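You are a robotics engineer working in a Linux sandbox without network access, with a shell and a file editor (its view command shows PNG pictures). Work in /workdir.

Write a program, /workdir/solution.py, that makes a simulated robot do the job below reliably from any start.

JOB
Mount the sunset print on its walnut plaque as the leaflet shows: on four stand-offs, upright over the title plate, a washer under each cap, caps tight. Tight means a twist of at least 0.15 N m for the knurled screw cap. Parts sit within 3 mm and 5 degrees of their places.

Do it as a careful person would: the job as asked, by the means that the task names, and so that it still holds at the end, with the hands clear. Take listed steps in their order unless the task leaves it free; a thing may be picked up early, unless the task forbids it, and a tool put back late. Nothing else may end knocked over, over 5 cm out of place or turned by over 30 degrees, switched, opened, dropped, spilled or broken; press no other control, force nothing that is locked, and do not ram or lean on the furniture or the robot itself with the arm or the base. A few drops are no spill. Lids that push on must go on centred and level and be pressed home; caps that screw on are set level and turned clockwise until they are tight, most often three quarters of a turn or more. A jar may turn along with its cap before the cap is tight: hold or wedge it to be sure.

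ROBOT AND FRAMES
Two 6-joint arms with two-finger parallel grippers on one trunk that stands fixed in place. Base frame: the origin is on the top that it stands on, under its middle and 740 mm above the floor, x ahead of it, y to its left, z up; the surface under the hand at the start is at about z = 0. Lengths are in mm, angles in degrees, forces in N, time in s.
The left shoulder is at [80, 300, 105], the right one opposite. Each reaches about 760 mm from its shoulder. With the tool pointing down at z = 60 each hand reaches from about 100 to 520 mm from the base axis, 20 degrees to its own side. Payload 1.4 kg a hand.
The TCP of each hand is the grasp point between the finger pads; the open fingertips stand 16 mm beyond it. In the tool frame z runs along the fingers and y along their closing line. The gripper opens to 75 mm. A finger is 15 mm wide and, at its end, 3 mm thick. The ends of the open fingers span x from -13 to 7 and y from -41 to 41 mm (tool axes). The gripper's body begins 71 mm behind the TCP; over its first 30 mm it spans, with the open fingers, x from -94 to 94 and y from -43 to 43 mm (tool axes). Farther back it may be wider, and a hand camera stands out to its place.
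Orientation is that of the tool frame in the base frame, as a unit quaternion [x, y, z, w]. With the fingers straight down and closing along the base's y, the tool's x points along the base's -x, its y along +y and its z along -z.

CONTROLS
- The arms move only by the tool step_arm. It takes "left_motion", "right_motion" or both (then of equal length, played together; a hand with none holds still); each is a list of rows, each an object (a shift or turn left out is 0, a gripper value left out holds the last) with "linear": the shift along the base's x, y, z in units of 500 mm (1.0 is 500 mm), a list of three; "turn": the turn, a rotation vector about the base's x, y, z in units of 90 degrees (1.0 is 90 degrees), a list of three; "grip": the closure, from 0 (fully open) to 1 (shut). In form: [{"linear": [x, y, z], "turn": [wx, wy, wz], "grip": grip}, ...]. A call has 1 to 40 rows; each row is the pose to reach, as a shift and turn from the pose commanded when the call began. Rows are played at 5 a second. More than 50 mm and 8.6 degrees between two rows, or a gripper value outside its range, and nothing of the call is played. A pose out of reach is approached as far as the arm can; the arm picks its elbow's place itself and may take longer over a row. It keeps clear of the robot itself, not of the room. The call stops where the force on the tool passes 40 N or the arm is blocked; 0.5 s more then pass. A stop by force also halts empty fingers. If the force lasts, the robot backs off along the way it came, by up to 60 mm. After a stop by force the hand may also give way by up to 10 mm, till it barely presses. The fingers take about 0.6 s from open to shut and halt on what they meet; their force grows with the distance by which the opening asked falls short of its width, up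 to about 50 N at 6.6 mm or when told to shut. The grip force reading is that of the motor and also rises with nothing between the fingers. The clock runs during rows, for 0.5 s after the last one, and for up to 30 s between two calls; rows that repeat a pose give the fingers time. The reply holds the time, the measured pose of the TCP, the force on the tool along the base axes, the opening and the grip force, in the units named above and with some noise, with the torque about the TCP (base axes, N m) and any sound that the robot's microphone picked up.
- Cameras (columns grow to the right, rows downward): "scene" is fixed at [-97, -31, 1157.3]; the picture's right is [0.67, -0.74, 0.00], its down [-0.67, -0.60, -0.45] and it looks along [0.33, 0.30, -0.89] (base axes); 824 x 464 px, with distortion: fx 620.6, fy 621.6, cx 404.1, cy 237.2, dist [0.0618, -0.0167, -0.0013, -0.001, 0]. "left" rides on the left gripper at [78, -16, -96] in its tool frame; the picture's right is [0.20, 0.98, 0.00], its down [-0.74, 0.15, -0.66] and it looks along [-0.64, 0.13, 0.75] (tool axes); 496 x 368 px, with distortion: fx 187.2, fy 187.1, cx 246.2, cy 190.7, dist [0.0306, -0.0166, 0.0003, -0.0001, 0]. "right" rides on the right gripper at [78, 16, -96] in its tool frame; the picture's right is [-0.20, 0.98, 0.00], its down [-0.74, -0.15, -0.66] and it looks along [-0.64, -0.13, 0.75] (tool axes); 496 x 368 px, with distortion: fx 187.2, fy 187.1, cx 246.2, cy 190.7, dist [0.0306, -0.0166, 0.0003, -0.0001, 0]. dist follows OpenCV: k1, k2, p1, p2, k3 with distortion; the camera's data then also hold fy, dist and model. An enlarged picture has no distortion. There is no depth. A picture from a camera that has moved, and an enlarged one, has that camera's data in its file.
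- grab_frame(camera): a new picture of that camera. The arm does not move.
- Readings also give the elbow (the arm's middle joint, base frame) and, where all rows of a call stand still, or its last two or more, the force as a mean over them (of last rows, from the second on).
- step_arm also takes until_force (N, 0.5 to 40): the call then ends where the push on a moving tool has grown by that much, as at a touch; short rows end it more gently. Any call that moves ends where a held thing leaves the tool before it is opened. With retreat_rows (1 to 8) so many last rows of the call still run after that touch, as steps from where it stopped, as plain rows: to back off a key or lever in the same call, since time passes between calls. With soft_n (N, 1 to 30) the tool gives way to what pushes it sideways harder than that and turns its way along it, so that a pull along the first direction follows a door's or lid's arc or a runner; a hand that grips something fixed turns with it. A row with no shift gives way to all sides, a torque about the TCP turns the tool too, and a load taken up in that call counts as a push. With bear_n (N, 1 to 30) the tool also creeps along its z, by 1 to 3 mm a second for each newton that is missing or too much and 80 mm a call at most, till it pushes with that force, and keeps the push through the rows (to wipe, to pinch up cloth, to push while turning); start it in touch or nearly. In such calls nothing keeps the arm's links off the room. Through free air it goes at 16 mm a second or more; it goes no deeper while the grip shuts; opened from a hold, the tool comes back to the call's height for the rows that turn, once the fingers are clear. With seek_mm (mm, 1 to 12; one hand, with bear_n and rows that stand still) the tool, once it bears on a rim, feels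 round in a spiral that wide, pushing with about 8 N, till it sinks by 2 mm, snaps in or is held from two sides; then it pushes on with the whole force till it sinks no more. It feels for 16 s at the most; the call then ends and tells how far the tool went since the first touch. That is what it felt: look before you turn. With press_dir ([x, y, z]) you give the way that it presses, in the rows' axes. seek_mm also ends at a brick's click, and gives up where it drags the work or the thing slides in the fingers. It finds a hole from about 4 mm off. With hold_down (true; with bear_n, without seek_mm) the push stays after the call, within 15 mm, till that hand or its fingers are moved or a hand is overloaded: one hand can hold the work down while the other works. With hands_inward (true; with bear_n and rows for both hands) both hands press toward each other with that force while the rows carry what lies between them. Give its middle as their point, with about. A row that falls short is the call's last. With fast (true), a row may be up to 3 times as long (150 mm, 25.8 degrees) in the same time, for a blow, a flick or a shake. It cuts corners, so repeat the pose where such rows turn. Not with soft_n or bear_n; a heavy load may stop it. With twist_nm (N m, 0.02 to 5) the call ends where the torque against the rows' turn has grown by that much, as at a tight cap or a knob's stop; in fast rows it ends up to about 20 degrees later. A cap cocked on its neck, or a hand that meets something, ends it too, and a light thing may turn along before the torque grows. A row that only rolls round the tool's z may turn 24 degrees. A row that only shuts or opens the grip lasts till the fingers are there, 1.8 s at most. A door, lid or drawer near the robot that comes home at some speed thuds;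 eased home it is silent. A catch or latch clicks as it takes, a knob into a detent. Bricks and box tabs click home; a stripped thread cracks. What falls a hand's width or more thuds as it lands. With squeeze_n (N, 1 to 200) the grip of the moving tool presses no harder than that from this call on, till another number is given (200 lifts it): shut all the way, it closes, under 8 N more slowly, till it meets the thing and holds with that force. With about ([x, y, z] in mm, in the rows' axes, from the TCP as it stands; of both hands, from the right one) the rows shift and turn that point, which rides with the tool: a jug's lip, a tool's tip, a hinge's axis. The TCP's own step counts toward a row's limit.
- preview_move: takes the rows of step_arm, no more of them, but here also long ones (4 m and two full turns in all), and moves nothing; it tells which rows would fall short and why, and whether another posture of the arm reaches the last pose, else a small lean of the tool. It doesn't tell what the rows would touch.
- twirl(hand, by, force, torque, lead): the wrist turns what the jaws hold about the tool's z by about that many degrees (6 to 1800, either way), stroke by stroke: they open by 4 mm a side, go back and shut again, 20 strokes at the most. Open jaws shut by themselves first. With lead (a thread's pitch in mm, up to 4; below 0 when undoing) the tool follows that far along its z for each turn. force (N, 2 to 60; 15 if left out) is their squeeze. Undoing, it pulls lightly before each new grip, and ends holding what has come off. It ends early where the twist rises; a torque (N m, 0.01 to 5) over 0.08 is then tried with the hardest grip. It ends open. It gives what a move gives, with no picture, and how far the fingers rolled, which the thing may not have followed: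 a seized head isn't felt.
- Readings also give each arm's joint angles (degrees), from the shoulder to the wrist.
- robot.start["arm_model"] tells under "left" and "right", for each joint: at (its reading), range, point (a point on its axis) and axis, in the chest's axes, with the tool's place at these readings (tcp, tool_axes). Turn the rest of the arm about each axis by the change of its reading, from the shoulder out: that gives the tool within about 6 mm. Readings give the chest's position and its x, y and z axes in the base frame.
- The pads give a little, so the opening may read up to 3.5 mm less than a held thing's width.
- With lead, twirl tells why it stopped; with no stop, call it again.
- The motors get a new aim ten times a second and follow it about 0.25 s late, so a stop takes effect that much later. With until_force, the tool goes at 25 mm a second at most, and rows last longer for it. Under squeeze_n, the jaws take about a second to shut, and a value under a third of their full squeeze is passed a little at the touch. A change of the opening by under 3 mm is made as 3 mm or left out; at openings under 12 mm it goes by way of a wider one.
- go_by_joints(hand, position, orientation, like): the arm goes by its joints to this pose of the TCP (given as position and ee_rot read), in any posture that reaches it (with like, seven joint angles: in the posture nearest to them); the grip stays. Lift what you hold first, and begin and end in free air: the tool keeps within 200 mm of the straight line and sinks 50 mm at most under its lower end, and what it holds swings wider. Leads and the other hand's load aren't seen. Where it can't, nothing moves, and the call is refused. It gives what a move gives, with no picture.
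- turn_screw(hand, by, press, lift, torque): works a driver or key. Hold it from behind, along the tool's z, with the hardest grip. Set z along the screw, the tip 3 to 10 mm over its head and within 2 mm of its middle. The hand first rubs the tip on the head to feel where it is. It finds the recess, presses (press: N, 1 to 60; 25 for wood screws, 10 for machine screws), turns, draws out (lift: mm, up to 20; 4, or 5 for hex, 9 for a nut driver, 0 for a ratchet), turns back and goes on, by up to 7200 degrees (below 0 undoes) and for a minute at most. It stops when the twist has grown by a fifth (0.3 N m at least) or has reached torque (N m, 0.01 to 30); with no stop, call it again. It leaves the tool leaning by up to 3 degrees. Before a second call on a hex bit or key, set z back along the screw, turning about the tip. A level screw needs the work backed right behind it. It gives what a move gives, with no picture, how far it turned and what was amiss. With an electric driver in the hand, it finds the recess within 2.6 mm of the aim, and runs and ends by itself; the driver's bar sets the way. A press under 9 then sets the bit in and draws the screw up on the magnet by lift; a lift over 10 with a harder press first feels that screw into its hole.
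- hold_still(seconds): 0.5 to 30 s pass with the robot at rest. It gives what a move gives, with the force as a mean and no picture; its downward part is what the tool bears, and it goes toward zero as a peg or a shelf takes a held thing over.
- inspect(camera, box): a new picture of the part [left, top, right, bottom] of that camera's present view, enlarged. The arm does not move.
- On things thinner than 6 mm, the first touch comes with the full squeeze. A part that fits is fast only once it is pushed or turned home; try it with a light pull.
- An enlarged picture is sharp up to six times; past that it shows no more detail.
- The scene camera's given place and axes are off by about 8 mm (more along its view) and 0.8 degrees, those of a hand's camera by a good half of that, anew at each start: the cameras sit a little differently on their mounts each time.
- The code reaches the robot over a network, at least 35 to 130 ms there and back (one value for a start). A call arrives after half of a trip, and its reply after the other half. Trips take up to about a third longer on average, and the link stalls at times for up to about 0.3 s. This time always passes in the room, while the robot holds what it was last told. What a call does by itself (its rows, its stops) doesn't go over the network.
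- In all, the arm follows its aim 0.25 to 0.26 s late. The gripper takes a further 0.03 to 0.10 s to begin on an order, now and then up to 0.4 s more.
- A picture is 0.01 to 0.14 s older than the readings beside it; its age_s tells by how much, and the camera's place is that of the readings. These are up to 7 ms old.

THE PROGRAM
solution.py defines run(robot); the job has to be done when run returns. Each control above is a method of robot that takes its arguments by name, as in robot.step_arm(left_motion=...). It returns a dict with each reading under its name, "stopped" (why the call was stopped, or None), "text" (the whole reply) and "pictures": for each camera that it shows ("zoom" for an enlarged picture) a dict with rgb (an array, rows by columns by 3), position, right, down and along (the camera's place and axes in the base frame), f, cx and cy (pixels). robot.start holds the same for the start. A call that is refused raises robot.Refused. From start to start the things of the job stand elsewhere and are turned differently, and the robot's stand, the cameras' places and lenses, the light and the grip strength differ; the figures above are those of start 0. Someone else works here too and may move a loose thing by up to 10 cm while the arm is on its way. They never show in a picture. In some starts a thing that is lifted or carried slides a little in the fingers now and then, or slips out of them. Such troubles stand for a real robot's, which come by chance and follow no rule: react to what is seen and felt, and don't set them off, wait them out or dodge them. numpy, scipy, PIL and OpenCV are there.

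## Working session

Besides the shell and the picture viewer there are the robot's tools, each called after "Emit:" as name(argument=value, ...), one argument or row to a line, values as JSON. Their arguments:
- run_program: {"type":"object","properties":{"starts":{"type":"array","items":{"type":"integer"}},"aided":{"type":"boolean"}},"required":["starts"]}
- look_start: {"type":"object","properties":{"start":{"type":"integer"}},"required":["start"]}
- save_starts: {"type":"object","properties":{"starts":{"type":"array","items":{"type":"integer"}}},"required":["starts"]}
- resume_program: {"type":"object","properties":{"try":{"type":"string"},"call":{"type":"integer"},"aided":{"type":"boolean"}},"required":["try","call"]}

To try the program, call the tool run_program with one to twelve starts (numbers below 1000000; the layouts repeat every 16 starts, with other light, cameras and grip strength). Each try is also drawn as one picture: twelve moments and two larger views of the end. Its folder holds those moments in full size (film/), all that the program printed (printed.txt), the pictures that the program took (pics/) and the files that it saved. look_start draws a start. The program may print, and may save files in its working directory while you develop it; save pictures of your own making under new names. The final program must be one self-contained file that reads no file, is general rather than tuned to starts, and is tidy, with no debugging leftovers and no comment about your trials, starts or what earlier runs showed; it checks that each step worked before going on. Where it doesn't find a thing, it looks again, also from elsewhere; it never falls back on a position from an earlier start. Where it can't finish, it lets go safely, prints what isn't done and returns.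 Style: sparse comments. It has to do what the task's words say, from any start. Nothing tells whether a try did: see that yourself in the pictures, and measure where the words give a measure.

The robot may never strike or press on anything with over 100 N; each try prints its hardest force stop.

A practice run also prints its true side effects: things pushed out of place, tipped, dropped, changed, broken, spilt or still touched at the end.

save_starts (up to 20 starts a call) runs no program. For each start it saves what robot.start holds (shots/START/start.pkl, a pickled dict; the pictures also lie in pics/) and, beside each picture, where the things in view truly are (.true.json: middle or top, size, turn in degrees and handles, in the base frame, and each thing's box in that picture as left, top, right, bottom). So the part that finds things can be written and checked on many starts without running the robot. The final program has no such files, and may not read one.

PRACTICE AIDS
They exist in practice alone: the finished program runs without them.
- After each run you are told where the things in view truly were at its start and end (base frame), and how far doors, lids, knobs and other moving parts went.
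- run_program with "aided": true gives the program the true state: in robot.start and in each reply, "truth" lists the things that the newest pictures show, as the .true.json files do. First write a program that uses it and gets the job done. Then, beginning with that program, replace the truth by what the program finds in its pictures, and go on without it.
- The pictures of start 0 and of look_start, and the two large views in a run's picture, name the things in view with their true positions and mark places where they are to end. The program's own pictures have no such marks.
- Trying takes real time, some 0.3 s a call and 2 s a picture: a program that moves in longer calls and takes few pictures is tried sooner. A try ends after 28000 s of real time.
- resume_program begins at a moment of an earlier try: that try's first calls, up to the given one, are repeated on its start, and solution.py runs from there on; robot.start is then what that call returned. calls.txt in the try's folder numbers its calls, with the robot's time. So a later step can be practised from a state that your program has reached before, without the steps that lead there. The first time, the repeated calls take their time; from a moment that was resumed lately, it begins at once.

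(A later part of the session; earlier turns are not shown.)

```bash
cd /workdir; cat src/scene.py
```

```text
class Overhead:
    """The fixed camera."""

    def __init__(self, robot, belief, arms):
        self.robot, self.belief, self.arms = robot, belief, arms
        self.at = belief.add(np.zeros(6), np.r_[[9.] * 3, [.8] * 3])
        self.given = View(robot.start['pictures']['scene'])

    def camera(self, view=None, x=None):
        return moved(self.given.T, (self.belief.x if x is None else x)[self.at])

    def shake(self, view):
        return np.r_[[.1] * 3, [.005] * 3]

    def place(self, view):
        view.T = self.camera()

    def picture(self, name, **args):
        pic, = getattr(self.robot, name)(camera='scene', **args)['pictures'].values()
        view = View(pic, self.given.gain)
        view.source = self
        self.place(view)
        return view.covered([hull for arm in self.arms for hull in arm_hulls(arm, arm.q, arm.width)])

    def look(self):
        return self.picture('grab_frame')

    def zoom(self, point, span):
        return self.picture('inspect', box=self.given.box(app(inv(self.camera()), point), span))


class Part:
    """A small part as last seen: its middle, and how often and how well it has shown as each kind."""

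    def __init__(self, middle):
        self.middle, self.axis, self.votes, self.weight = middle, UP, {}, 0.
        self.examined = False

    @property
    def kind(self):
        return max(self.votes, key=self.votes.get)

    def post(self):
        leans = abs(self.axis[2]) < .97
        return *self.middle[:2], 11. + 3 * leans, self.middle[2] + max(self.kind.height / 2, 11 * leans)


class Scene:
    """Both arms, and what they have seen."""

    def __init__(self, robot):
        self.robot, self.belief, self.room = robot, Belief(), Room()
        self.left, self.right = self.arms = [Arm(robot, side, self.belief) for side in ('left', 'right')]
        self.overhead = Overhead(robot, self.belief, self.arms)
        self.plaque = Thing(self.belief, self.plaque_model, self.plaque_pattern, 0., PLAQUE[2])
        self.board = Thing(self.belief, board_model, board_pattern, 0., BOARD[2])
        self.print = Thing(self.belief, print_model, print_pattern, PRINT[2], PRINT[2])
        self.things = [self.plaque, self.board, self.print]
        self.stack, self.mounted, self.rest, self.stray = [PLAQUE[2]] * 4, False, None, None
        self.parts, self.views, self.parked = [], {arm: [arm.wide] for arm in self.arms}, set()
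        self.searches = 0
        self.chart()

    def plaque_model(self, eye, view):
        return plaque_model(eye, view, self.stack, self.mounted)

    def plaque_pattern(self, P):
        return plaque_pattern(P, self.mounted)

    def other(self, arm):
        return self.right if arm is self.left else self.left

    def holder(self):
        return next((arm for arm in self.arms if arm.hold), None)

    def stud(self, k):
        return app(self.plaque.pose(), STUDS[k])

    def pins(self):
        return app(self.board.pose(), [(x, y, 0.) for x in (-78, -26, 26, 78) for y in (-58, 58)])

    def stacks(self):
        """The posts that the parts on the studs make."""
        return [(*self.stud(k)[:2], 11., z) for k, z in enumerate(self.stack) if z > PLAQUE[2]]

    def furnish(self, arm=None, spare=None, idle=True):
        """Tells the room what stands in it, but for what stands at the spare place."""
        blocks, posts = [], [(*a.chain.base[:2], 50., 450.) for a in self.arms if a is not arm]
        if self.plaque.known:
            blocks.append((self.plaque.pose(), PLAQUE, -1.))
            posts += [(*self.stud(k)[:2], 3., STUDS[k, 2]) for k in range(4)] + self.stacks()
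        if self.mounted:
            blocks.append((self.plaque.pose() @ pose(p=SEAT), PRINT - UP, -1.))
        if self.board.known:
            blocks.append((self.board.pose(), BOARD, -1.))
            posts += [(*p[:2], 3., 21.) for p in self.pins()]
        if self.rest is not None:
            blocks.append((self.rest, REST + (3., 3., 0.), -1.))
        if self.print.known and self.print in self.things:
            blocks.append((self.print.pose(), PRINT, -1.))
        if self.stray is not None:
            level = pose(rz(heading(self.stray[:3, 0])), (*self.stray[:2, 3], 0.))
            blocks.append((level, vec(*PRINT[:2], app(self.stray, SHEET)[:, 2].max()), -1.))
        posts += [part.post() for part in self.parts]
        other = self.other(arm)
        self.room.balls = arm_balls(other, other.q, other.hold) if arm and idle else []
        self.room.blocks = blocks
        self.room.posts = [p for p in posts if spare is None or math.dist(p[:2], spare[:2]) > 5]

    def hand_room(self, arm, berth=0.):
        """Furnishes the room for a hand that may touch the print, and keeps this berth from the stand-offs."""
        self.furnish(arm, idle=False)
        self.room.blocks = [block for block in self.room.blocks if block[1][0] != PRINT[0]]
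        self.room.posts += [(x, y, r + berth, z + berth / 2) for x, y, r, z in self.stacks()]

    def chart(self):
        self.furnish()
        self.room.chart([view for views in self.views.values() for view in views])

    def support(self, p):
        """The height of what lies under this point."""
        self.furnish()
        return max([size[2] for T, size, _ in self.room.blocks if within(app(inv(T), p), size)], default=0.)

    def strain(self, arm, tools, width, least=1.):
        """A cost for coming near to joint limits and things in these poses; infinite if they can't be taken."""
        path = []
        for T in tools:
            path.append(arm.solve(T))
            if arm.chain.room(path[-1]) < 3:
                return np.inf
        room, clear = min(map(arm.chain.room, path)), self.room.clearance(arm, path, width).min()
        return np.inf if clear < least else (max(0., 9 - room) / 5) ** 2 + (max(0., 7 - clear) / 4) ** 2

    def travel(self, arm, goal, width=None):
        width = arm.width if width is None else width
        self.furnish(arm)
        path = None if goal is None else self.room.route(arm, arm.q, goal, max(width, arm.width))
        if path is None:
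            raise Setback('no clear path')
        self.parked.discard(arm)
        arm.follow(path, **({} if arm.hold else {'grip': width}))
        if np.abs(arm.q - goal).max() > 4:
            print('  astray', arm.q - goal)  #D
            arm.settle()
            arm.follow([goal])

    def park(self, arm):
        """Folds the arm away to its own side."""
        away = -arm.chain.sign
        for bearing in (75., 50., 25., 0.) * (arm not in self.parked):
            goal = vec(bearing * away, -10., 98., 80., 0., 60. * away)
            self.furnish(arm)
            if self.room.clearance(arm, [goal], arm.width, arm.hold)[0] > 20 * (bearing > 0):
                self.travel(arm, goal)
                self.parked.add(arm)
                break

    def survey(self, arm, bearings=(5, -25, -55, 0, 32, 60), reach=330):
        """Sweeps the hand's camera over the table, from the middle outward as far as the wall allows."""
        away, views = -arm.chain.sign, []
        for bearing in bearings:
            if bearing:
                bearing *= away
                goal = leaning(arm, pose(down(bearing - 90 * away, -25), rz(bearing) @ vec(reach, 0, 40) + arm.chain.base))
                self.furnish(arm)
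                width = arm.width if arm.hold else 0.
                if goal is None or self.room.clearance(arm, [goal], width, arm.hold)[0] < 12:
                    continue
                self.travel(arm, goal, width)
                views.append(arm.look())
            if bearing * away >= 0 and len(views) > 1:
                self.take_in(arm, views)
        self.take_in(arm, views)
        self.list_parts(views)
        self.chart()
        return views

    def search(self, arms=None):
        """Surveys the table again, each time from other places."""
        self.searches += 1
        print('search', self.searches)  #D
        aside, reach = ((0, 330), (12, 270), (-12, 390))[self.searches % 3]
        for arm in self.arms:
            self.lift(arm)
        views = []
        for arm in arms or self.arms:
            self.park(self.other(arm))
            views += self.survey(arm, [bearing + aside for bearing in (5, -25, -55, 32, 60)], reach)
        return views

    def vantage(self, arms, points, distance):
        """A new place from which a hand's camera looks down on these points, best from this far: cost, arm and joint angles."""
        best = np.inf, None, None
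        for arm in arms:
            other, view, eye = self.other(arm), arm.wide.bare(), (arm.tool() @ arm.lens())[:3, 3]
            hulls = arm_hulls(other, other.q, other.width) if other.hold else []
            self.furnish(arm, idle=other.hold)
            for far, above, lean in itertools.product((1., .8, 1.3, 1.7, 2.2), (19., 30.), range(-80, 41, 15)):
                spot = app(arm.lens(), far * distance * rx(above) @ UP)
                own = 4 * abs(math.log(far)) + ((lean + 41 - above) / 32) ** 2 + above / 30 + .7 * (arm in self.parked)
                for yaw in range(0, 360, 20) if own < best[0] else ():
                    T = pose(down(yaw, lean), points.mean(0)) @ pose(p=-spot)
                    q, view.T = arm.solve(T), T @ arm.lens()
                    if arm.chain.room(q) > 6:
                        cost = own + np.abs(q - arm.q).max() / 150 + 3 * math.exp(-(math.dist(view.T[:3, 3], eye) / 70) ** 2)
                        if cost < best[0] and self.room.clearance(arm, [q], arm.width)[0] > 15:
                            shown = view.covered(hulls + [app(T, hull) for hull in hand_hulls(arm.width)]).clear(view.project(points))
                            best = min(best, (cost + 6 * (1 - shown.mean()), arm, q), key=lambda b: b[0])
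        return best

    def regard(self, arms, points, distance):
        """Takes a hand to such a place, and gives its arm."""
        _, arm, goal = self.vantage(arms, points, distance)
        if arm is None:
            raise Blind('there is no place to look from')
        print('  regard', arm.side, f'{_:.1f}', ((arm.tool(goal) @ arm.lens())[:3, 3] - points.mean(0)).round())  #D
        if not self.other(arm).hold:
            self.park(self.other(arm))
        self.travel(arm, goal)
        return arm

    def find_plaque(self, arm):
        if not self.plaque.find([self.overhead.look(), arm.wide]):
            self.search([a for a in self.arms if not isinstance(a.hold, Sheet)])

    def sight(self, arm, k):
        """Learns where the hand stands to this stud. Gives a close picture of the stud."""
        before = self.stud(k)
        self.belief.loosen(self.plaque.at, NUDGE)
        wide, close = arm.look(), arm.zoom(before - 6 * UP, 90)
        fit = self.follow(self.plaque, wide, close)
        print('    plaque', fit and (round(fit.share(), 2), int(fit.hits())), self.stud(k) - before, self.belief.x[arm.at[21:]])  #D
        if fit is None:
            arm.robot.stash('lost', wide, plaque=self.plaque.pose(), stack=list(self.stack), mounted=self.mounted)  #D
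            self.find_plaque(arm)
        if fit is None or np.linalg.norm(self.stud(k) - before) > 8:
            raise Setback('the plaque is not where it was')
        arm.place(close)
        return close

    def lift(self, arm):
        """Takes a hand that is down among the things out of them."""
        if arm not in self.parked and arm.tool()[2, 3] < 70:
            if not arm.hold and arm.width > 16:
                arm.grip(max(arm.width, OPEN), 3)
            arm.rise(35.)

    def recover(self):
        """Lifts the hands clear after a setback, and looks for a part that has left the fingers."""
        for arm in self.arms:
            lost = isinstance(arm.hold, Hold) and arm.width < arm.hold.kind.radius
            if lost:
                arm.hold = None
            self.lift(arm)
            if lost:
                self.search([arm])

    def take_in(self, arm, views):
        fresh = [view for view in views if view not in self.views[arm]]
        if len(self.views[arm]) == 1:
            arm.find_fingers(self.views[arm] + views)
        self.views[arm] += fresh
        for thing in self.things:
            if thing.known:
                for view in sorted(fresh, key=thing.shown, reverse=True):
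                    self.follow(thing, view)
            elif fresh:
                thing.find(views)
        self.chart()

    def follow(self, thing, view, close=None):
        """Learns from a picture where a thing lies, also if it has been moved. Gives the fit or None."""
        view.source.place(view)
        fit = thing.watch(view, close)
        if fit is None and thing.shown(view) > 45:
            before = thing.pose()  #D
            thing.find([view])
            print('  sought anew', thing.top, gap(thing.pose(), before))  #D
            return thing.watch(view, close, .42 if close else .55)
        return fit

    def list_parts(self, views):
        """Adds the loose parts that these pictures show."""
        for view in views:
            view.source.place(view)
            view = view.covered([np.r_[r * circle(8) + (x, y, PLAQUE[2]), r * circle(8) + (x, y, z)]
                                 for x, y, r, z in self.stacks()])
            for kind, px, score, weight, _ in discs(view):
                top = view.on_plane(px, 17.)
                middle = view.on_plane(px, self.ground(kind, top) + kind.height) - UP * kind.height / 2
                on_base = any(within(middle - arm.chain.base, vec(45., 105.)) for arm in self.arms)
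                if score < .7 or on_base or middle[0] > self.room.front(middle[1]) + 10:
                    continue
                part = next((p for p in self.parts if np.linalg.norm((p.middle - middle)[:2]) < 15), None)
                if part is None:
                    self.parts.append(part := Part(middle))
                part.votes[kind] = part.votes.get(kind, 0.) + score ** 4 * math.sqrt(weight)
                if weight * score > part.weight:
                    part.middle, part.weight = middle, weight * score
        self.parts = [part for part in self.parts if max(part.votes.values()) > .2]

    def ground(self, kind, p):
        """The height at which a part would stand here."""
        pinned = kind is WASHER and self.board.known and np.linalg.norm((self.pins() - p)[:, :2], axis=1).min() < 9
        return 17. if pinned else self.support(p)

    def resting(self, p):
        """Tells how high the middle of a part lies here, by its kind and axis: on a pin, on what is under it, or leaning."""
        upright = {kind: self.ground(kind, p) for kind in (BARREL, WASHER, CAP)}
        lowest = min(self.support(p + 5 * d) for d in circle(6))
        return lambda kind, axis: (upright[kind] if abs(axis[2]) > .95 else lowest) + kind.level(axis)
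```

```bash
cd /workdir; sed -n 1,290p src/sheet.py
```

```text
DEPTH, GAP, TILTS, STEEP = 17., 22., (3., 6., 10., 14., 18., 24., 30.), 12.
SHEET = vec(*((x, y, z) for x in np.linspace(-1, 1, 7) * PRINT[0] for y in np.linspace(-1, 1, 5) * PRINT[1] for z in (-1, 0)))
FACE = vec(*((x, 0., z) for z in range(16, -30, -3) for x in np.linspace(.75 * (z - 25), 7, 6)))
PALM = vec(*((x, 0., -64.) for x in range(-96, 12, 8)), (55., 0., -90.), (85., 0., -80.))


class Pinch:
    """A way to hold the print by its faces. T is the tool's pose in the print's frame; away takes the fingers off it."""

    def __init__(self, arm, edge, offset, angle, flip):
        E, z, y = pose(rz(90 * edge)), rz(angle) @ vec(1, 0, 0), UP * flip
        tip = vec(DEPTH - PRINT[edge % 2], offset, -.5)
        self.arm, self.T, self.spot = arm, E @ pose(np.c_[np.cross(y, z), y, z], tip - 16 * z), app(E, tip - 8 * z)
        self.away = next(-d * E[:3, 0] for d in range(27, 200, 3)
                         if not within(app(self.T, np.r_[FACE, PALM]) - d * E[:3, 0], PRINT, 9).any())
        self.fits = np.linalg.norm(self.away) < 40 and not within(app(self.T, PALM), PRINT, 8).any()
        self.cost, self.snags = (angle / 50) ** 2 + (offset / 70) ** 2 + .7 * (flip != arm.chain.sign), 0
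        self.name = arm.side[0], edge, offset, angle, int(flip * arm.chain.sign)  #D


class Sheet(Thing):
    """The print as it rides on a carrier, an arm or the plaque. The belief keeps how it has shifted about a pivot."""
    weight, top = 2., 60.

    def __init__(self, at, carrier, T, pivot, sigma):
        self.belief, self.model, self.at, self.uses = carrier.belief, print_model, at, np.r_[at, carrier.at]
        self.carrier, self.T, self.pivot = carrier, T, pivot
        self.belief.reset(at, np.zeros(6), sigma)

    def held(self, x=None):
        return self.T @ moved(pose(p=self.pivot), (self.belief.x if x is None else x)[self.at]) @ pose(p=-self.pivot)

    def pose(self, x=None):
        return self.carrier.pose(x) @ self.held(x)

    def points(self):
        return app(self.held(), SHEET)

    def locate(self, view, guesses=()):
        """Learns from this picture, also trying these poses of the print. Tells whether it was found."""
        fit = max((self.measure(view, None, P) for P in (None, *guesses)), key=lambda fit: fit.hits() * fit.share())
        print(f'      sheet {fit.share():.2f} {fit.hits()}', gap(fit.T, self.pose()))  #D
        return self.accept(fit)


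class Lie:
    """The print at P on a support of some size, over whose far edge it tips when lifted at a spot."""

    def __init__(self, P, support=None, size=HOLES[2]):
        self.P, self.support, self.size = P, P if support is None else support, size

    def hinge(self, spot):
        """That edge, as a pose with x away from the spot; None if the print would tip over a corner."""
        middle = app(inv(self.support), self.P[:3, 3])
        way = (middle - app(inv(self.support) @ self.P, spot))[:2]
        reach = (np.sign(way) * self.size[:2] - middle[:2]) / (way + 1e-9)
        k = int(np.where(reach > 0, reach, np.inf).argmin())
        if abs(middle[:2] + way * reach[k])[1 - k] > self.size[1 - k] - 8:
            return None
        return self.support @ pose(rz(90 * k + 180 * (way[k] < 0))) @ pose(p=(self.size[k], 0, middle[2] - 1))

    def tool(self, pinch, tilt, lift=90., T=None):
        """The pose of a tool that holds the print, tipped by tilt, as T; or its edge, with the print tipped only by lift."""
        H = self.hinge(pinch.spot)
        held, now = (H @ pose(ry(a)) @ inv(H) @ self.P for a in (tilt, min(lift, tilt)))
        return shifted(held @ (pinch.T if T is None else T), app(now, pinch.spot) - app(held, pinch.spot))

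    def stations(self, pinch, tilt, T=None):
        """Tool poses: holding the tipped print, round the edge of the lying one, and drawn back from that."""
        flat = self.tool(pinch, tilt, 0., T)
        return self.tool(pinch, tilt, T=T), flat, shifted(flat, self.P[:3, :3] @ pinch.away)

    def play(self, tool):
        """How far the open fingers stay from the print's faces."""
        T = inv(self.P) @ tool
        sides = [(app(T, FACE + (0, s * GAP / 2, 0)) + .5 * UP) * (1, 1, s * np.sign(T[2, 1])) for s in (-1, 1)]
        return min(P[within(P, PRINT, 3), 2].min(initial=9.) for P in sides)


class Push:
    """A way to shove the print on the tips of the studs: the back of a finger meets its rim as the gripper opens."""
    NARROW, BACK, SPREAD = 14., vec(-2., 2.8, 10.), np.linalg.norm(HOLES[0])

    def __init__(self, edge, place):
        self.way = rz(90 * edge)[:, 0]
        self.spot = rz(90 * edge) @ vec(-PRINT[edge % 2], place * PRINT[1 - edge % 2], -.5)
        twist = np.linalg.pinv(np.c_[np.eye(2), np.cross(UP, self.spot)[:2] / self.SPREAD]) @ self.way[:2]
        self.shifts = twist[:2] + twist[2] * np.cross(UP, HOLES)[:, :2] / self.SPREAD
        self.name = edge, round(float(place), 2)  #D

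    def reach(self, misses):
        """How far to push so that the holes miss their studs least, and by how much that lessens the misses."""
        misses = misses[:, :2]
        d = max(0., -(misses * self.shifts).sum() / (self.shifts ** 2).sum())
        return d, (np.linalg.norm(misses) - np.linalg.norm(misses + d * self.shifts)) / 2

    def tool(self, P, hand, lean):
        """The pose from which to push; hand tells which finger does it."""
        R = down(heading(P[:3, :3] @ self.way) - 90 * hand, lean)
        return pose(R, app(P, self.spot) - R @ ((self.BACK + (0., self.NARROW / 2 + 5., 0.)) * (1, hand, 1)))

    def opening(self, P, tool):
        """The opening at which the finger meets the rim."""
        return 2 * (abs(app(inv(tool) @ P, self.spot)[1]) - self.BACK[1])


class Mounting:
    """Brings the print from its rest onto the studs, if need be from hand to hand."""
    SLIP, WIDE, TIPS, FALL = vec(6., 6., .5, 1.5, 1.5, 3.), 38., STUDS[0, 2] + 1., SEAT[2] - STUDS[0, 2] - 1.
    THREADINGS = vec((0, 0, 0, 0), (1, 1, 1, 1), *(np.roll((1, 1, 0, 0), k) for k in range(4)))

    def __init__(self, scene):
        self.scene, self.at = scene, scene.belief.add(np.zeros(6), np.ones(6))
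        self.pinch, self.retreat, self.perched, self.lost = None, None, None, False
        self.berth, self.searches, self.empty = 5., 0, {}
        self.pinches = [pinch for arm in scene.arms for edge in range(4)
                        for offset in ((-55, -28, 0, 28, 55) if edge % 2 else (-40, -20, 0, 20, 40)) for angle in range(-60, 61, 15)
                        for flip in (1, -1) if (pinch := Pinch(arm, edge, offset, angle, flip)).fits]
        self.pushes = [Push(edge, place) for edge in range(4) for place in np.linspace(-.84, .84, 7)]
        fists = np.array([app(pinch.T, FIST[:, :3]) for pinch in self.pinches])
        sides, bearings = np.array([(pinch.arm.chain.sign, heading(pinch.T[:3, 2])) for pinch in self.pinches]).T
        apart = np.array([(np.linalg.norm(fists[:, :, None] - fist, axis=-1) - FIST[:, 3:] - FIST[:, 3]).min((1, 2)) for fist in fists])
        skew = np.abs(wrap((bearings - bearings[:, None]) * sides - 100))
        cost = 1.5 + (np.maximum(skew - 25, 0) / 30) ** 2 + (np.maximum(35 - apart, 0) / 20) ** 2
        self.passing = np.where((sides != sides[:, None]) & (apart > 10) & (skew < 66), cost, np.inf)

    def step(self):
        """Does what comes next. Tells whether the print is mounted."""
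        arm = self.scene.holder()
        if self.scene.mounted:
            return True
        if self.lost:
            self.find()
        elif self.perched:
            self.nudge()
        elif arm is None:
            self.take()
        else:
            meeting = self.next_meeting()
            self.hand_over(*meeting) if meeting else self.lay(arm)
        return False

    def holds(self, arm):
        """The print is too thin to show in the opening, but the motor presses harder on it than on nothing."""
        return arm.squeeze > 1.15 * self.empty[arm]

    def recover(self):
        if self.retreat:
            self.withdraw()
            self.lost = self.scene.holder() is None
        arm = self.scene.holder()
        if arm and not self.holds(arm):
            self.scene.stray, arm.hold, self.lost = pose(p=(*arm.hold.pose()[:2, 3], PRINT[2])), None, True
        elif arm:
            self.pinch.snags += 1
        self.scene.recover()

    def give_up(self):
        """Lays the print where that is easiest."""
        if arm := self.scene.holder():
            rest = self.scene.rest
            lies = [self.on_studs()] + [Lie(pose(rz(yaw), rest[:3, 3] + PRINT[2] * UP), rest, REST) for yaw in range(0, 360, 15)]
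            self.scene.hand_room(arm)
            lie = min(lies, key=lambda lie: self.effort(self.pinch, lie)[0])
            self.lower(arm, lie, self.carry(arm, lie))

    def on_studs(self):
        return Lie(self.scene.plaque.pose() @ pose(p=vec(*SEAT[:2], self.TIPS - 2.)))

    def lying(self):
        scene = self.scene
        return Lie(scene.print.pose(), scene.rest, REST) if scene.stray is None else Lie(scene.stray)

    def effort(self, pinch, lie):
        """The cost of making or giving up this pinch, and the tilt that it takes."""
        best, arm = (np.inf, None), pinch.arm
        if lie.hinge(pinch.spot) is None or np.linalg.norm(app(lie.P @ pinch.T, Chain.HAND) - arm.chain.base) > 620:
            return best
        for tilt in TILTS:
            if (cost := (tilt / 14) ** 2) < best[0]:
                held, flat, back = lie.stations(pinch, tilt)
                tools = flat, back, held, moved(flat, gap(back, flat) / 2), shifted(held, 25 * UP), shifted(back, 25 * UP)
                if (cost := cost + self.scene.strain(arm, tools, GAP, 2.5)) < best[0]:
                    cost += (max(0., 6 - lie.play(flat)) / 1.5) ** 2 + (max(0., abs(arm.solve(held)[4]) - 60) / 20) ** 2
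                    best = min(best, (cost, tilt), key=lambda b: b[0])
        return best

    def efforts(self, lie):
        out = []
        for arm in self.scene.arms:
            self.scene.hand_room(arm, self.berth)
            out += [self.effort(pinch, lie)[0] for pinch in self.pinches if pinch.arm is arm]
        return np.array(out)

    def tilt(self, pinch, lie):
        self.scene.hand_room(pinch.arm, self.berth)
        tilt = self.effort(pinch, lie)[1]
        if tilt is None:
            self.berth /= 2
            raise Setback('there is no room to hold the print there')
        return tilt

    def prospects(self):
        """For each pinch, the cost of laying the print on the studs from it, and of making it and all that must follow."""
        own, snags = np.array([(pinch.cost, pinch.snags) for pinch in self.pinches]).T
        end = 1.5 * self.efforts(self.on_studs()) + 2 * snags
        whole = own + 2 * snags + end
        for _ in range(3):
            whole = own + 2 * snags + np.minimum(end, (self.passing + whole).min(1))
        return end, whole

    def first_pinch(self):
        costs = self.efforts(self.lying()) + self.prospects()[1]
        print('print plan', self.pinches[costs.argmin()].name, f'{costs.min():.1f}')  #D
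        if not np.isfinite(costs.min()):
            self.berth /= 2
            raise Setback('the print cannot be grasped where it lies')
        return self.pinches[costs.argmin()]

    def next_meeting(self):
        """The other hand's pinch and the print's pose for a hand-over; None if the print is better laid down as it is held."""
        (end, whole), now = self.prospects(), self.pinches.index(self.pinch)
        onward, best = self.passing[now] + whole, (end[now], None)
        for k in np.argsort(onward)[:40]:
            if onward[k] < best[0]:
                cost, P = self.meeting(self.pinches[k])
                best = min(best, (onward[k] + max(0., cost - 2.), (self.pinches[k], P)), key=lambda b: b[0])
        print('  onward', f'{end[now]:.1f} {onward.min():.1f} {best[0]:.1f}', best[1] and (best[1][0].name, best[1][1][:3, 3], round(heading(best[1][1][:3, 0]))))  #D
        return best[1]

    def meeting(self, taking):
        """The best place to hold the print level for this pinch of the other hand, with its cost."""
        scene, pair, places, best = self.scene, (self.pinch, taking), [], (np.inf, None)
        grips, between = (inv(self.pinch.arm.hold.held()), taking.T), heading(self.pinch.T[:3, 2] + taking.T[:3, 2])
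        for x, y, z, yaw in itertools.product(range(220, 461, 60), range(-180, 181, 60), (130, 210), range(-45, 46, 15)):
            P = pose(rz(yaw - between), (x, y, z))
            qs = [pinch.arm.solve(P @ T) for pinch, T in zip(pair, grips)]
            room = [pinch.arm.chain.room(q) for pinch, q in zip(pair, qs)]
            if min(room) > 6:
                places.append((sum((max(0., abs(q[4]) - 45) / 25) ** 2 + (max(0., 18 - r) / 12) ** 2 for q, r in zip(qs, room))
                               + abs(y) / 400 + (x + z) / 600, P, qs))
        for cost, P, qs in sorted(places, key=lambda place: place[0]):
            for pinch, T, other, q in zip(pair, grips, pair[::-1], qs[::-1]):
                if cost < best[0]:
                    scene.hand_room(pinch.arm)
                    cost += np.inf if scene.room.distance(np.pad(app(P, SHEET), ((0, 0), (0, 1)))).min() < 35 else 0.
                    scene.room.balls = arm_balls(other.arm, q)
                    cost += scene.strain(pinch.arm, [P @ shifted(T, n * pinch.away) for n in (0, 1, 2)], self.WIDE, 6.)
            best = min(best, (cost, P), key=lambda b: b[0])
        return best

    def confirm(self, arm):
        """Looks whether the print lies as believed. If not, its rest may have been moved with it."""
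        scene, before = self.scene, self.scene.print.pose()
        wide, far = arm.look(), scene.overhead.zoom(before[:3, 3], 420)
        fits = [scene.print.watch(view) for view in (far, wide)]
        print('  print seen', [fit and (round(fit.share(), 2), int(fit.hits())) for fit in fits], gap(scene.print.pose(), before))  #D
        if not any(fits):
            self.lost = not scene.print.find([scene.overhead.look(), wide])
            scene.rest = scene.print.pose() @ inv(before) @ scene.rest
            raise Setback('the print is not where it was')

    def ready(self, arm, T, width):
        """Goes to this pose, and feels there what it is to hold nothing."""
        self.scene.travel(arm, leaning(arm, T), width)
        arm.grip(0., 7, squeeze_n=200)
        self.empty[arm] = arm.squeeze
        arm.grip(width, 3)

    def shut(self, pinch):
        arm = pinch.arm
        arm.grip(0., 7)
        print(f'  shut {arm.width:.1f} {arm.squeeze:.0f}/{self.empty[arm]:.0f}', arm.aim - arm.q, arm.force)  #D
        if not self.holds(arm):
            raise Setback('the fingers missed the print')
        arm.hold, self.pinch, self.retreat = Sheet(self.at, arm, inv(pinch.T), pinch.spot, self.SLIP), pinch, None
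        pinch.snags -= 1

    def take(self):
        scene, pinch = self.scene, self.first_pinch()
        arm, tilt = pinch.arm, self.tilt(pinch, self.lying())
        pinch.snags += .5
        scene.park(scene.other(arm))
        self.ready(arm, shifted(self.lying().stations(pinch, tilt)[2], 45 * UP), GAP)
        if scene.stray is None:
            self.confirm(arm)
        held, flat, back = self.lying().stations(pinch, tilt)
        lifted = [self.lying().tool(pinch, tilt, lift) for lift in np.arange(STEEP, 31., 6.)]
```

```bash
cd /workdir; sed -n 290,530p src/sheet.py
```

```text
        lifted = [self.lying().tool(pinch, tilt, lift) for lift in np.arange(STEEP, 31., 6.)]
        pinch.snags += .5
        self.retreat = arm, GAP, None, back
        for T in back, flat:
            arm.slide(T, within=2.)
            print('  off', gap(arm.tool(), T)[:3])  #D
            if math.dist(arm.tool()[:3, 3], T[:3, 3]) > 4.5:
                raise Setback('the hand is held back')
        self.retreat = arm, GAP, flat, back
        arm.slide(lifted[0], within=3.)
        self.shut(pinch)
        scene.stray, scene.things = None, [thing for thing in scene.things if thing is not scene.print]
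        arm.follow([q for a, b in zip(lifted, lifted[1:] + [shifted(held, 30 * UP)]) for q in arm.straight(b, a) or [None]], 12.)
        self.feel(arm)

    def feel(self, arm):
        if not self.holds(arm):
            raise Setback('the print has left the fingers')

    def measure(self, arm):
        """Has the other hand's camera find how the print sits in the fingers. Tells whether it also saw the plaque."""
        scene, sheet, seen = self.scene, arm.hold, False
        self.feel(arm)
        for doubts in (.3, 1.5, 1.5):
            try:
                view = scene.regard([scene.other(arm)], app(sheet.pose(), SHEET), 280.).zoom(sheet.pose()[:3, 3], 420)
            except Blind:
                break
            view = view.covered(arm_hulls(arm, arm.q, arm.width))
            scene.belief.loosen(self.at, doubts * self.SLIP)
            seen = self.follow_plaque(view, sheet, 15.)
            found = sheet.locate(view, [sheet.pose() @ pose(rz(turn), sheet.pivot) @ pose(p=-sheet.pivot) for turn in (6, -6, 13, -13, 24, -24)])
            arm.robot.stash('sheet', view, P=sheet.pose(), plaque=scene.plaque.pose(), stack=list(scene.stack))  #D
            print('    sheet', found, sheet.belief.x[self.at])  #D
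            if found:
                break
        return seen

    def follow_plaque(self, view, sheet, margin):
        """Learns where the plaque is from what the print leaves to be seen of it. Tells whether that was enough."""
        scene, before = self.scene, self.scene.plaque.pose()
        scene.belief.loosen(scene.plaque.at, NUDGE)
        fit = scene.follow(scene.plaque, view.covered([app(sheet.pose(), SHEET * (1 + margin / PRINT * (1, 1, 0)))]))
        print('    plaque', fit and (round(fit.share(), 2), int(fit.hits())), gap(scene.plaque.pose(), before))  #D
        return fit is not None

    def hand_over(self, taking, P):
        scene, giving = self.scene, self.pinch
        giver, taker = giving.arm, taking.arm
        taking.snags += 1
        scene.park(taker)
        scene.travel(giver, giver.solve(P @ inv(giver.hold.held())))
        self.measure(giver)
        flat, back = (giver.hold.pose() @ shifted(taking.T, n * taking.away) for n in (0, 2))
        self.ready(taker, back, self.WIDE)
        self.retreat = taker, self.WIDE, None, back
        taker.slide(flat, within=2.)
        away = giver.hold.pose()[:3, :3] @ giving.away
        self.shut(taking)
        self.retreat = giver, self.WIDE, None, shifted(giver.tool(), 2 * away)
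        self.withdraw()
        scene.park(giver)
        self.feel(taker)

    def withdraw(self):
        """Opens the fingers that are round the print's edge and takes them away."""
        (arm, width, flat, back), self.retreat = self.retreat, None
        arm.hold = None
        arm.grip(width, 3)
        if flat is not None:
            arm.slide(flat, 5., within=2.5)
        arm.slide(back, 8.)
        arm.rise(45., 20.)

    def carry(self, arm, lie, swing=0.):
        """Takes the print over the place where it is to lie, or aside of that by a swing of the arm. Gives its tilt."""
        tilt = self.tilt(self.pinch, lie)
        T = lie.tool(self.pinch, tilt, T=inv(arm.hold.held()))
        goals = (arm.solve(shifted(T, h * UP)) for h in (35, 25, 15))
        self.scene.travel(arm, next((q + swing * np.eye(6)[0] for q in goals if arm.chain.room(q) > 1), None))
        return tilt

    def lower(self, arm, lie, tilt):
        """Lays the print down. The fingers stay shut while it is so steep that it would slide."""
        T = inv(arm.hold.held())
        held, flat, back = lie.stations(self.pinch, tilt, T)
        arm.slide(shifted(held, 9 * UP), within=1.5)
        for lift in np.arange(max(tilt, STEEP), STEEP - 1, -6.):
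            arm.slide(lie.tool(self.pinch, tilt, lift, T), 6.)
        self.retreat, self.scene.stray, self.lost = (arm, GAP, flat, back), lie.P, True
        self.withdraw()

    def lay(self, arm):
        """Lays the print on the tips of the studs, its holes as near to them as can be."""
        scene, before = self.scene, self.scene.plaque.pose()
        scene.park(scene.other(arm))
        tilt = self.carry(arm, self.on_studs())
        near = math.dist(arm.chain.base, before[:3, 3]) < 450
        hidden = near and scene.vantage([scene.other(arm)], app(arm.hold.pose(), SHEET), 280.)[0] > 7.5
        if hidden:
            self.carry(arm, self.on_studs(), 30 * arm.chain.sign - heading(before[:3, 3] - arm.chain.base))
        seen = self.measure(arm)
        scene.park(scene.other(arm))
        if hidden:
            self.carry(arm, self.on_studs())
        if not self.follow_plaque(arm.look(), arm.hold, 4.) and not seen:
            scene.find_plaque(arm)
        print('  lay tilt', tilt, gap(scene.plaque.pose(), before))  #D
        if stride(scene.plaque.pose(), before) > 15:
            raise Setback('the plaque is not where it was')
        self.feel(arm)
        self.lower(arm, self.on_studs(), tilt)
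        self.perch(pose(p=vec(*SEAT[:2], self.TIPS)))

    def perch(self, T):
        """Takes a first look at the print on the studs."""
        self.perched = Sheet(self.at, self.scene.plaque, T, np.zeros(3), np.ones(6))
        self.review(6.)

    def review(self, shift):
        """Looks from above whether the print has dropped onto the stand-offs, still rests on studs, or has left them."""
        scene, sheet, self.lost = self.scene, self.perched, True
        for _ in range(3):
            view = scene.regard(scene.arms, app(sheet.pose(), SHEET), 260.).zoom(sheet.pose()[:3, 3], 400)
            if self.follow_plaque(view, sheet, 3. + shift):
                break
        self.observe(view, shift)
        off = self.misses()
        if self.dropped() and np.abs(off[:, :2]).max() < 3:
            scene.mounted, scene.stack, scene.stray, self.perched = True, [SEAT[2]] * 4, None, None
        elif not within(app(inv(sheet.held()), STUDS), PRINT, 1.).all():
            self.perched = None

    def observe(self, view, shift=0.):
        """Finds how the print lies, which may have shifted so far. Each hole is on the tip of its stud, or round its foot."""
        scene, sheet, guesses, self.lost = self.scene, self.perched, [], True
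        if shift:
            scene.belief.loosen(self.at, (shift, shift, 6., 4., 3., shift / 2))
            level = pose(rz(heading(sheet.pose()[:3, 0])), (*sheet.pose()[:2, 3], 0.))
            lies = [(np.eye(3), self.TIPS), (np.eye(3), SEAT[2])] + [(R(s * a), 45.7) for R, a in ((rx, 6.5), (ry, 3.7)) for s in (-1, 1)]
            guesses = [level @ pose(R, z * UP) for R, z in lies]
        if not sheet.locate(view, guesses):
            scene.robot.stash('seated', view, P=sheet.pose(), plaque=scene.plaque.pose(), stack=list(self.scene.stack))  #D
            raise Setback('the print is not where it was')
        print('  holes', self.misses().round(1).tolist())  #D
        through = min(self.THREADINGS, key=lambda t: np.abs(self.misses()[:, 2] - t * self.FALL).max())
        if shift and np.abs(self.misses()[:, 2] - through * self.FALL).max() < 4.5:
            noise = np.diag(np.c_[np.where(through, 1.2, 99.)[:, None] * (1, 1), [.3] * 4].ravel() ** 2)
            scene.belief.learn(lambda x: (self.misses(x) - np.outer(through, self.FALL * UP)).ravel(), self.at, noise)
            print('  holes', self.misses().round(1).tolist(), through)  #D
        scene.robot.stash('seated', view, P=sheet.pose(), plaque=scene.plaque.pose(), stack=list(self.scene.stack))  #D
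        scene.stray, self.lost = sheet.pose(), False

    def dropped(self):
        return self.misses()[:, 2].max() < .7 * self.FALL

    def misses(self, x=None):
        return app(self.perched.held(x), HOLES) - STUDS - UP

    def best_push(self):
        """The push that does most for its cost: push, arm, finger and lean."""
        scene, P, best = self.scene, self.perched.pose(), (np.inf,)
        gains = {push: push.reach(self.misses()) for push in self.pushes}
        most = max(.01, *(gain for _, gain in gains.values()))
        for arm in scene.arms:
            scene.hand_room(arm)
            for (push, (d, gain)), hand, lean in itertools.product(gains.items(), (1, -1), (0., 12., -12., 24., -24.)):
                T = push.tool(P, hand, lean)
                cost = 5 * (1 - gain / most) + (lean / 24) ** 2 + .7 * (arm in scene.parked) - T[:3, 0] @ (T[:3, 3] - P[:3, 3]) / 110
                if gain > 0 and cost < best[0]:
                    cost += scene.strain(arm, [T, shifted(T, 25 * UP)], Push.NARROW + 10 + 2 * d)
                    best = min(best, (cost, push, arm, hand, lean), key=lambda b: b[0])
        if best[0] == np.inf:
            self.perched = None
            raise Setback('the print cannot be pushed into place')
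        return best[1:]

    def nudge(self):
        """Shoves the print a little toward where its holes meet the studs."""
        scene, sheet = self.scene, self.perched
        push, arm, hand, lean = self.best_push()
        print('push', push.name, arm.side, hand, lean, np.round(push.reach(self.misses()), 1))  #D
        scene.park(scene.other(arm))
        scene.travel(arm, arm.solve(shifted(push.tool(sheet.pose(), hand, lean), 25 * UP)), Push.NARROW)
        for height in (12., 0.):
            self.observe(arm.look())
            arm.slide(shifted(push.tool(sheet.pose(), hand, lean), height * UP), 6., within=1.5)
        self.observe(arm.look(), .5)
        short, heights = 0., self.misses()[:, 2]
        for n in range(3):
            d = push.reach(self.misses())[0]
            if self.dropped() or n and (d < .7 or short > 1.5 or np.abs(self.misses()[:, 2] - heights).max() > 5):
                break
            width = push.opening(sheet.pose(), arm.tool()) + 2 * (max(d, .8) + short)
            arm.widen(width)
            arm.grip(Push.NARROW, 2)
            self.observe(arm.look(), d / 2 + 1.)
            short = max(-2., (width - push.opening(sheet.pose(), arm.tool())) / 2)
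            print(f'  pushed {d:.1f} at {width:.1f} short {short:.1f}', arm.aim - arm.q)  #D
        arm.rise(25.)
        self.review(2.)

    def find(self):
        """Searches for the print, which may lie anyhow: where it was last, and then all over the table."""
        scene, best, self.perched = self.scene, None, None
        scene.things = [thing for thing in scene.things if thing is not scene.print]
        (x, y), arms, views = self.lying().P[:2, 3], scene.arms, []
        self.searches += 1
        if self.searches > 1:
            (x, y, _), _ = matches(scene.search() + [scene.overhead.look()], print_pattern, 40., count=1)[0]
        for distance in (330., 260.):
            arm = scene.regard(arms, SHEET + (x, y, 40.), distance)
            arms, views = [arm], views + [arm.look()]
            (x, y, yaw), score = matches(views, print_pattern, 40., count=1)[0]
            print('  pattern', x, y, yaw, score)  #D
            if score < .25:
                raise Setback('the print is not to be seen')
        for view, thing in itertools.product(views, scene.things):
            scene.follow(thing, view)
        for view in views:
            arm.place(view)
        for z, lean in itertools.product((41., 22., 55.), (vec(0, 0, 0), *(15 * circle(4)))):
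            T = pose(rz(yaw) @ rotv(lean), views[0].on_plane(views[0].project(vec(x, y, 40.)), z))
            fit = track(views, print_model, T, doubt((15., 15., 15.), 10.), (24, 14, 8, 4, 2))
            best = fit if best is None or fit.hits() > best.hits() else best
        print(f'  found print {best.share():.2f} {best.hits()}', best.T[:3, 3], best.T[:3, 2])  #D
        for view in views: arm.robot.stash('sheet', view, P=best.T, plaque=None)  #D
        if best.share() < .65 or best.hits() < 100:
            raise Setback('the print is not to be seen')
        self.lost, self.searches, scene.stray, P = False, 0, best.T, best.T
        if np.abs(app(inv(scene.plaque.pose()) @ P, HOLES) - STUDS).max() < 18:
            self.perch(inv(scene.plaque.pose()) @ P)
        elif P[2, 2] > .998 and abs(P[2, 3] - PRINT[2]) < 4 and not within(app(inv(scene.plaque.pose()), P[:3, 3]), PLAQUE):
            scene.stray = None
            scene.belief.reset(scene.print.at, (*P[:2, 3], heading(P[:3, 0])), (2., 2., 1.))
            scene.things.append(scene.print)
            if not within(app(inv(scene.rest), P[:3, 3]), REST):
                scene.rest = pose(scene.rest[:3, :3], (*P[:2, 3], 0.))
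```

```bash
cd /workdir; cat t18.py; python3 t18.py 027 cap | cut -c1-220
```

```text
import re,glob,sys
for f in sorted(glob.glob(f'runs/{sys.argv[1]}_start*/dbg.txt')):
    kind=None;out=[]
    for l in open(f):
        if l.startswith('pick'): kind=l.split()[1]
        if kind!=sys.argv[2]: continue
        if l.startswith('seat'): out.append('| k'+l.split()[1]+' '+l.split()[3])
        if l.startswith('  dip'):
            n=re.findall(r'-?\d+\.\d*',l);out.append(f'{float(n[0]):.1f}/{float(n[3]):.1f}({float(n[1])**2+float(n[2])**2:.1f})')
        if l.startswith('SETBACK'): out.append('X')
    print(f.split('/')[1][9:],' '.join(out)[:420])
80 | k1 2.8 -0.6/-1.6(0.9) 1.8/-2.4(3.3) X | k0 20.8 -1.6/-1.4(4.1) -1.2/-1.4(5.0) -2.5/-2.9(0.5) -2.6/-2.5(1.7) -1.9/-2.3(6.4) -1.8/-1.9(5.0) -2.0/-1.9(3.8) -1.3/-1.9(2.2) -1.5/-2.1(1.8) -1.7/-2.0(1.4) 1.3/1.3(12.3) X |
81 | k1 -1.1 3.6/3.1(0.4) | k0 0.5 3.0/1.5(1.9) 1.7/1.4(2.2) -0.9/-1.4(0.2) -1.2/-1.6(0.4) 2.6/2.7(1.1) | k3 4.3 -0.0/-0.1(0.4) 4.0/3.9(0.3) | k2 -0.2 3.6/3.9(0.2)
82 | k1 0.5 -1.2/-1.0(0.8) -0.9/-1.1(0.6) 2.0/3.1(0.2) | k0 0.5 2.7/1.4(4.3) 1.6/1.7(3.5) X | k3 8.5 -0.6/-1.1(0.7) -1.1/-1.3(0.8) 2.7/2.0(7.8) | k2 -11.9 1.7/2.0(0.8) 2.1/2.2(0.8) 3.3/4.2(0.0) | k0 -6.3 5.0/4.6(0.0)
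83 | k0 25.1 3.5/2.8(0.8) | k1 0.1 2.9/2.1(1.0) | k3 -11.3 0.3/0.4(0.3) 0.5/0.4(0.3) 3.8/3.6(0.2) | k2 0.5 3.4/2.7(0.3)
84 | k2 0.5 2.3/1.2(3.1) 1.5/1.3(2.9) X | k1 9.3 -1.4/-1.6(0.4) -1.2/-1.4(1.0) 2.0/2.6(1.0) | k0 -0.3 3.1/2.9(0.0) | k2 0.4 3.6/2.4(1.5) | k3 -10.8 3.0/3.2(1.6)
85 | k3 2.2 2.3/2.8(0.1) | k0 0.1 -1.4/-1.7(0.4) 2.2/2.1(1.3) -1.2/-1.3(1.8) -1.1/-1.2(2.0) -1.1/-1.5(3.3) -1.4/-1.3(2.7) 2.7/1.1(7.1) | k1 -0.2 2.8/3.1(0.2) | k2 -0.1 -1.9/-2.6(0.9) -2.2/-2.5(2.2) 1.4/0.6(9.9) 0.8/0.7(1
86 | k2 -0.1 3.2/3.5(0.1) | k1 0.4 -1.4/-1.7(0.1) -1.5/-1.7(0.3) 2.3/1.5(4.1) | k0 0.7 4.1/2.5(1.6) | k3 -28.2 X | k3 -20.5 X | k3 11.5 -1.3/-1.3(0.3) -1.1/-1.8(0.1) -0.2/0.4(0.9) 2.6/2.0(2.0)
87 | k2 0.9 2.9/3.0(0.0) | k0 0.2 3.7/2.9(0.6) | k1 -0.5 2.9/2.1(0.6) | k3 -0.3 -0.2/-0.6(1.1) 2.4/1.5(5.0) X | k3 9.0 -0.9/-1.4(0.3) -1.3/-1.6(0.6) 2.5/1.8(4.9)
91 | k3 2.6 -1.0/-1.8(0.4) -1.3/-1.6(0.2) 2.6/0.9(8.3) | k0 -13.6 5.1/5.6(0.5) | k2 13.6 4.1/3.7(0.3) | k1 -0.6 2.9/2.3(1.9)
92 | k1 -1.4 -0.7/-1.2(0.2) -0.9/-1.2(0.1) -1.0/1.4(1.7) 2.1/2.1(1.4) | k0 -11.0 3.8/3.3(0.0) X | k2 0.8 2.8/2.0(2.5) | k3 -0.3 -0.2/-1.4(0.1) -1.0/3.4(0.5) -1.5/-1.4(3.6) -1.1/-1.4(3.2) X | k3 9.8 3.6/2.8(1.7)
93 | k3 2.4 2.0/1.9(0.2) 1.9/2.0(0.3) 1.7/1.8(2.7) 1.7/1.8(2.8) 5.7/4.5(0.9) | k1 -0.1 -1.5/-1.3(0.3) -1.2/-2.6(0.5) 2.3/1.9(2.1) | k2 11.3 -1.6/-2.2(0.2) -1.8/-1.6(1.3) -1.5/-2.3(4.1) 1.2/0.9(7.7) X | k2 18.4 -2.3/-2.5(
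94 | k1 0.8 -0.7/-1.0(0.1) -0.6/-0.9(0.2) -0.3/-0.8(0.2) 2.8/2.2(1.3) | k3 0.9 3.4/2.0(3.4) | k2 0.5 3.5/3.0(0.2) | k0 -33.3 5.2/4.9(1.7) X | k0 -0.7 0.5/-1.6(0.4) -1.3/-1.7(0.5) 1.6/1.1(5.6)
```

```bash
cd /workdir; sed -n 150,314p src/arm.py
```

```text
        for i in range(0, len(rows), 40):
            part = rows[i:i + 40]
            steps = [gap(fk(aim), fk(self.aim)) for aim in part]
            motion = [{'linear': (d[:3] / 500).tolist(), 'turn': (d[3:] / 90).tolist()} for d in steps]
            if grip is not None:
                motion = [dict(row, grip=1 - grip / 75) for row in motion]
            self.aim = part[-1]
            reply = self.call('step_arm', **{self.side + '_motion': motion}, **options)
            if reply['stopped']:
                self.aim = self.q
                raise Stopped(reply['stopped'])
            if 'out of reach' in reply['text']:
                short = np.abs(self.aim - self.q).max()
                self.settle()
                if short > 8:
                    raise Setback('a pose is out of reach')

    def settle(self):
        """Makes the commanded pose, from which rows count, the present one."""
        q = self.q
        T = self.chain.fk(q)
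        with contextlib.suppress(self.robot.Refused):
            reply = self.robot.go_by_joints(hand=self.side, position=T[:3, 3].tolist(), like=self.joints,
                                            orientation=Rot.from_matrix(T[:3, :3]).as_quat().tolist())
            self.aim = q
            self.note(reply)

    def follow(self, path, pace=34., **options):
        """Goes through these joint angles, aiming ahead by what friction holds back."""
        if any(q is None for q in path):
            raise Setback('a pose is out of reach')
        points = np.array([self.q, *path])
        tools = [self.chain.fk(q) for q in points]
        lengths = [max(stride(a, b), 4 * np.abs(p - q).max(), 1e-3)
                   for a, b, p, q in zip(tools, tools[1:], points, points[1:])]
        marks = np.r_[0, np.cumsum(lengths)]
        left, stops = min(1.5, pace), [marks[-1]]
        while stops[0] > 1.3 * left:
            stops.insert(0, stops[0] - left)
            left = min(3 * left, pace)
        stops = np.union1d(stops, [m for m, d in zip(marks[1:], lengths) if d > 20])
        last, aims = self.q, []
        low, high = self.lags(last)
        side = (self.aim - last - low) / (high - low)
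        for s in stops:
            q = vec(*(np.interp(s, marks, column) for column in points.T))
            side = np.where((np.ptp(points, axis=0) > .15) & (q != last), q > last, np.clip(side, 0, 1))
            low, high = self.lags(q)
            aims.append(q + low + side * (high - low))
            last = q
        self.play(aims + aims[-1:], **options)
        for j in np.nonzero((np.abs(points[-1] - points[-2]) > 1.5) & (np.abs(self.q - last) < .7) & (self.hold is None))[0]:
            self.trim[int(side[j]), j] += .1 * (last - self.q)[j]

    def straight(self, T, start=None):
        """Joint angles along a straight line to this pose, or None."""
        start = self.tool() if start is None else start
        n = int(stride(T, start) / 12) + 1
        path = [self.solve(moved(start, gap(T, start) * (i + 1) / n)) for i in range(n)]
        return None if min(map(self.chain.room, path)) < -1.5 else path

    def slide(self, T, pace=12., within=None):
        """Goes straight to a pose, and corrects until it is within so many mm."""
        path = self.straight(T)
        if path is None:
            raise Setback('a pose is out of reach')
        self.follow(path, pace)
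        self.kick = np.zeros((2, 6))
        for _ in range(5 * (within is not None)):
            turns = path[-1] - self.q
            if np.linalg.norm(gap(T, self.tool())[:3]) < within or np.abs(turns).max() < .2:
                break
            self.adjust(turns * (np.abs(turns) >= .2))

    def over(self, T, height):
        """The pose so far above this one. Near its own base the hand also has to give way outward."""
        out, across = (T[:3, 3] - self.chain.base) * (1, 1, 0), T[:3, 1]
        way = unit(out) - across * (across @ unit(out))
        return shifted(T, height * (UP + .7 * way * soft(np.linalg.norm(out), 140., 100.)))

    def rise(self, height, pace=12.):
        """Goes up as far as it can, swinging the fingers outward where the wrist needs that."""
        path = [leaning(self, self.over(self.tool(), h), 0.) for h in np.arange(height, 0., -9.)[::-1]]
        least = min(0., own_gap(self, [self.q], self.width)[0] - 1)
        if path := list(itertools.takewhile(lambda q: q is not None and own_gap(self, [q], self.width)[0] > least, path)):
            self.follow(path, pace)

    def jog(self, *goals):
        """Turns some joints a little, step after step; the others are left to their friction."""
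        aims, q = [self.aim], self.q
        for goal in goals:
            low, high = self.lags(goal) + self.kick
            aim = np.where(goal == q, aims[-1], goal + np.where(goal > q, high, low))
            # with the wrist nearly folded, a sudden step would upset its other joints
            rows = 1 + int(np.abs(aim - aims[-1]).max() * min(6., abs(math.tan(math.radians(q[4])))) / 2)
            aims, q = [*aims, *np.linspace(aims[-1], aim, rows + 1)[1:], aim, aim], goal
        self.play(aims[1:])

    def adjust(self, turns, back=np.zeros(6)):
        """Turns joints, some after a step back, and learns by how much they fall short."""
        goal = self.q + turns
        self.jog(*[self.q + back] * int(back.any()), goal)
        for j in np.nonzero(turns)[0]:
            side = int(turns[j] > back[j])
            self.kick[side, j] = np.clip(self.kick[side, j] + .45 * (goal - self.q)[j], -1, 1)

    def misses(self, points, goals, turns=0.):
        """By how much (x, y) points of the tool would miss their goals if the shoulder alone took them down, and their heights."""
        at, on = (app(self.tool(self.q + turns + d, self.slack), points) for d in (0., .01 * np.eye(6)[1]))
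        off, way = at - goals, on - at
        return off - way * off[:, 2:] / way[:, 2:] * (1, 1, 0)

    def line_up(self, points, goals, height, within, over=2.5):
        """Brings points of the tool over their goals. Joints move in jerks, so as few as will do are tried until it fits."""
        scale = vec(within, within, over)
        for n in range(30):
            off = self.misses(points, goals)
            left = (off - height * UP) / scale
            if np.linalg.norm(left, axis=1).max() < 1 + n / 30:
                return
            J = np.stack([(self.misses(points, goals, .01 * d) - off) * 100 for d in np.eye(6)], -1)
            rise, J = J[:, 2].mean(0), (J / scale[:, None]).reshape(-1, 6) / math.sqrt(len(off))
            turns = fewest_turns(J, left.ravel() / math.sqrt(len(off)))
            back = np.where(np.abs(rise) > .5, np.sign(rise), -np.sign(self.slack + 1e-6))
            start = self.q  #D
            self.adjust(turns, .6 * back * (turns != 0) * (np.abs(turns) < .35))
            if VERBOSE: print('      up', n, off.round(1).tolist(), turns, self.q - start)  #D
        print('    line_up gave up', off)  #D

    def dip(self, point, z, free=np.inf):
        """Takes a point of the tool to this height by the shoulder alone, which does not make it skid where it touches.

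        Above the height free, only friction can have held it back."""
        shoulder = np.eye(6)[1]
        for _ in range(3):
            at, on = (app(self.tool(self.q + d * shoulder, self.slack), point)[2] for d in (0., 1.))
            self.jog(goal := self.q + shoulder * (z - at) / (on - at))
            if app(self.tool(), point)[2] < free:
                break
            self.kick[1, 1] += .45 * (goal - self.q)[1]

    def grip(self, width, rows=2, **options):
        self.play([self.aim] * rows, grip=width, **options)

    def widen(self, width):
        """Opens the fingers in small steps, so that they push what they meet and do not strike it."""
        steps = np.arange(width, self.width + 3., -3.3)[::-1]
        self.call('step_arm', **{self.side + '_motion': [{'grip': 1 - w / 75} for w in (*steps, width)]})

    def picture(self, name, **args):
        """A picture taken at rest."""
        for _ in range(3):
            pic, = getattr(self.robot, name)(camera=self.side, **args)['pictures'].values()
            if stride(View(pic).T, self.chain.fk(self.q) @ self.mount) < 1.2:
                break
            self.call('hold_still', seconds=.5)
        return self.make_view(pic)

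    def look(self):
        self.wide = self.picture('grab_frame')
        return self.wide

    def zoom(self, point, span):
        """An enlarged picture, span mm wide at this point."""
        return self.picture('inspect', box=self.wide.box(app(inv(self.tool() @ self.lens()), point), span))
```

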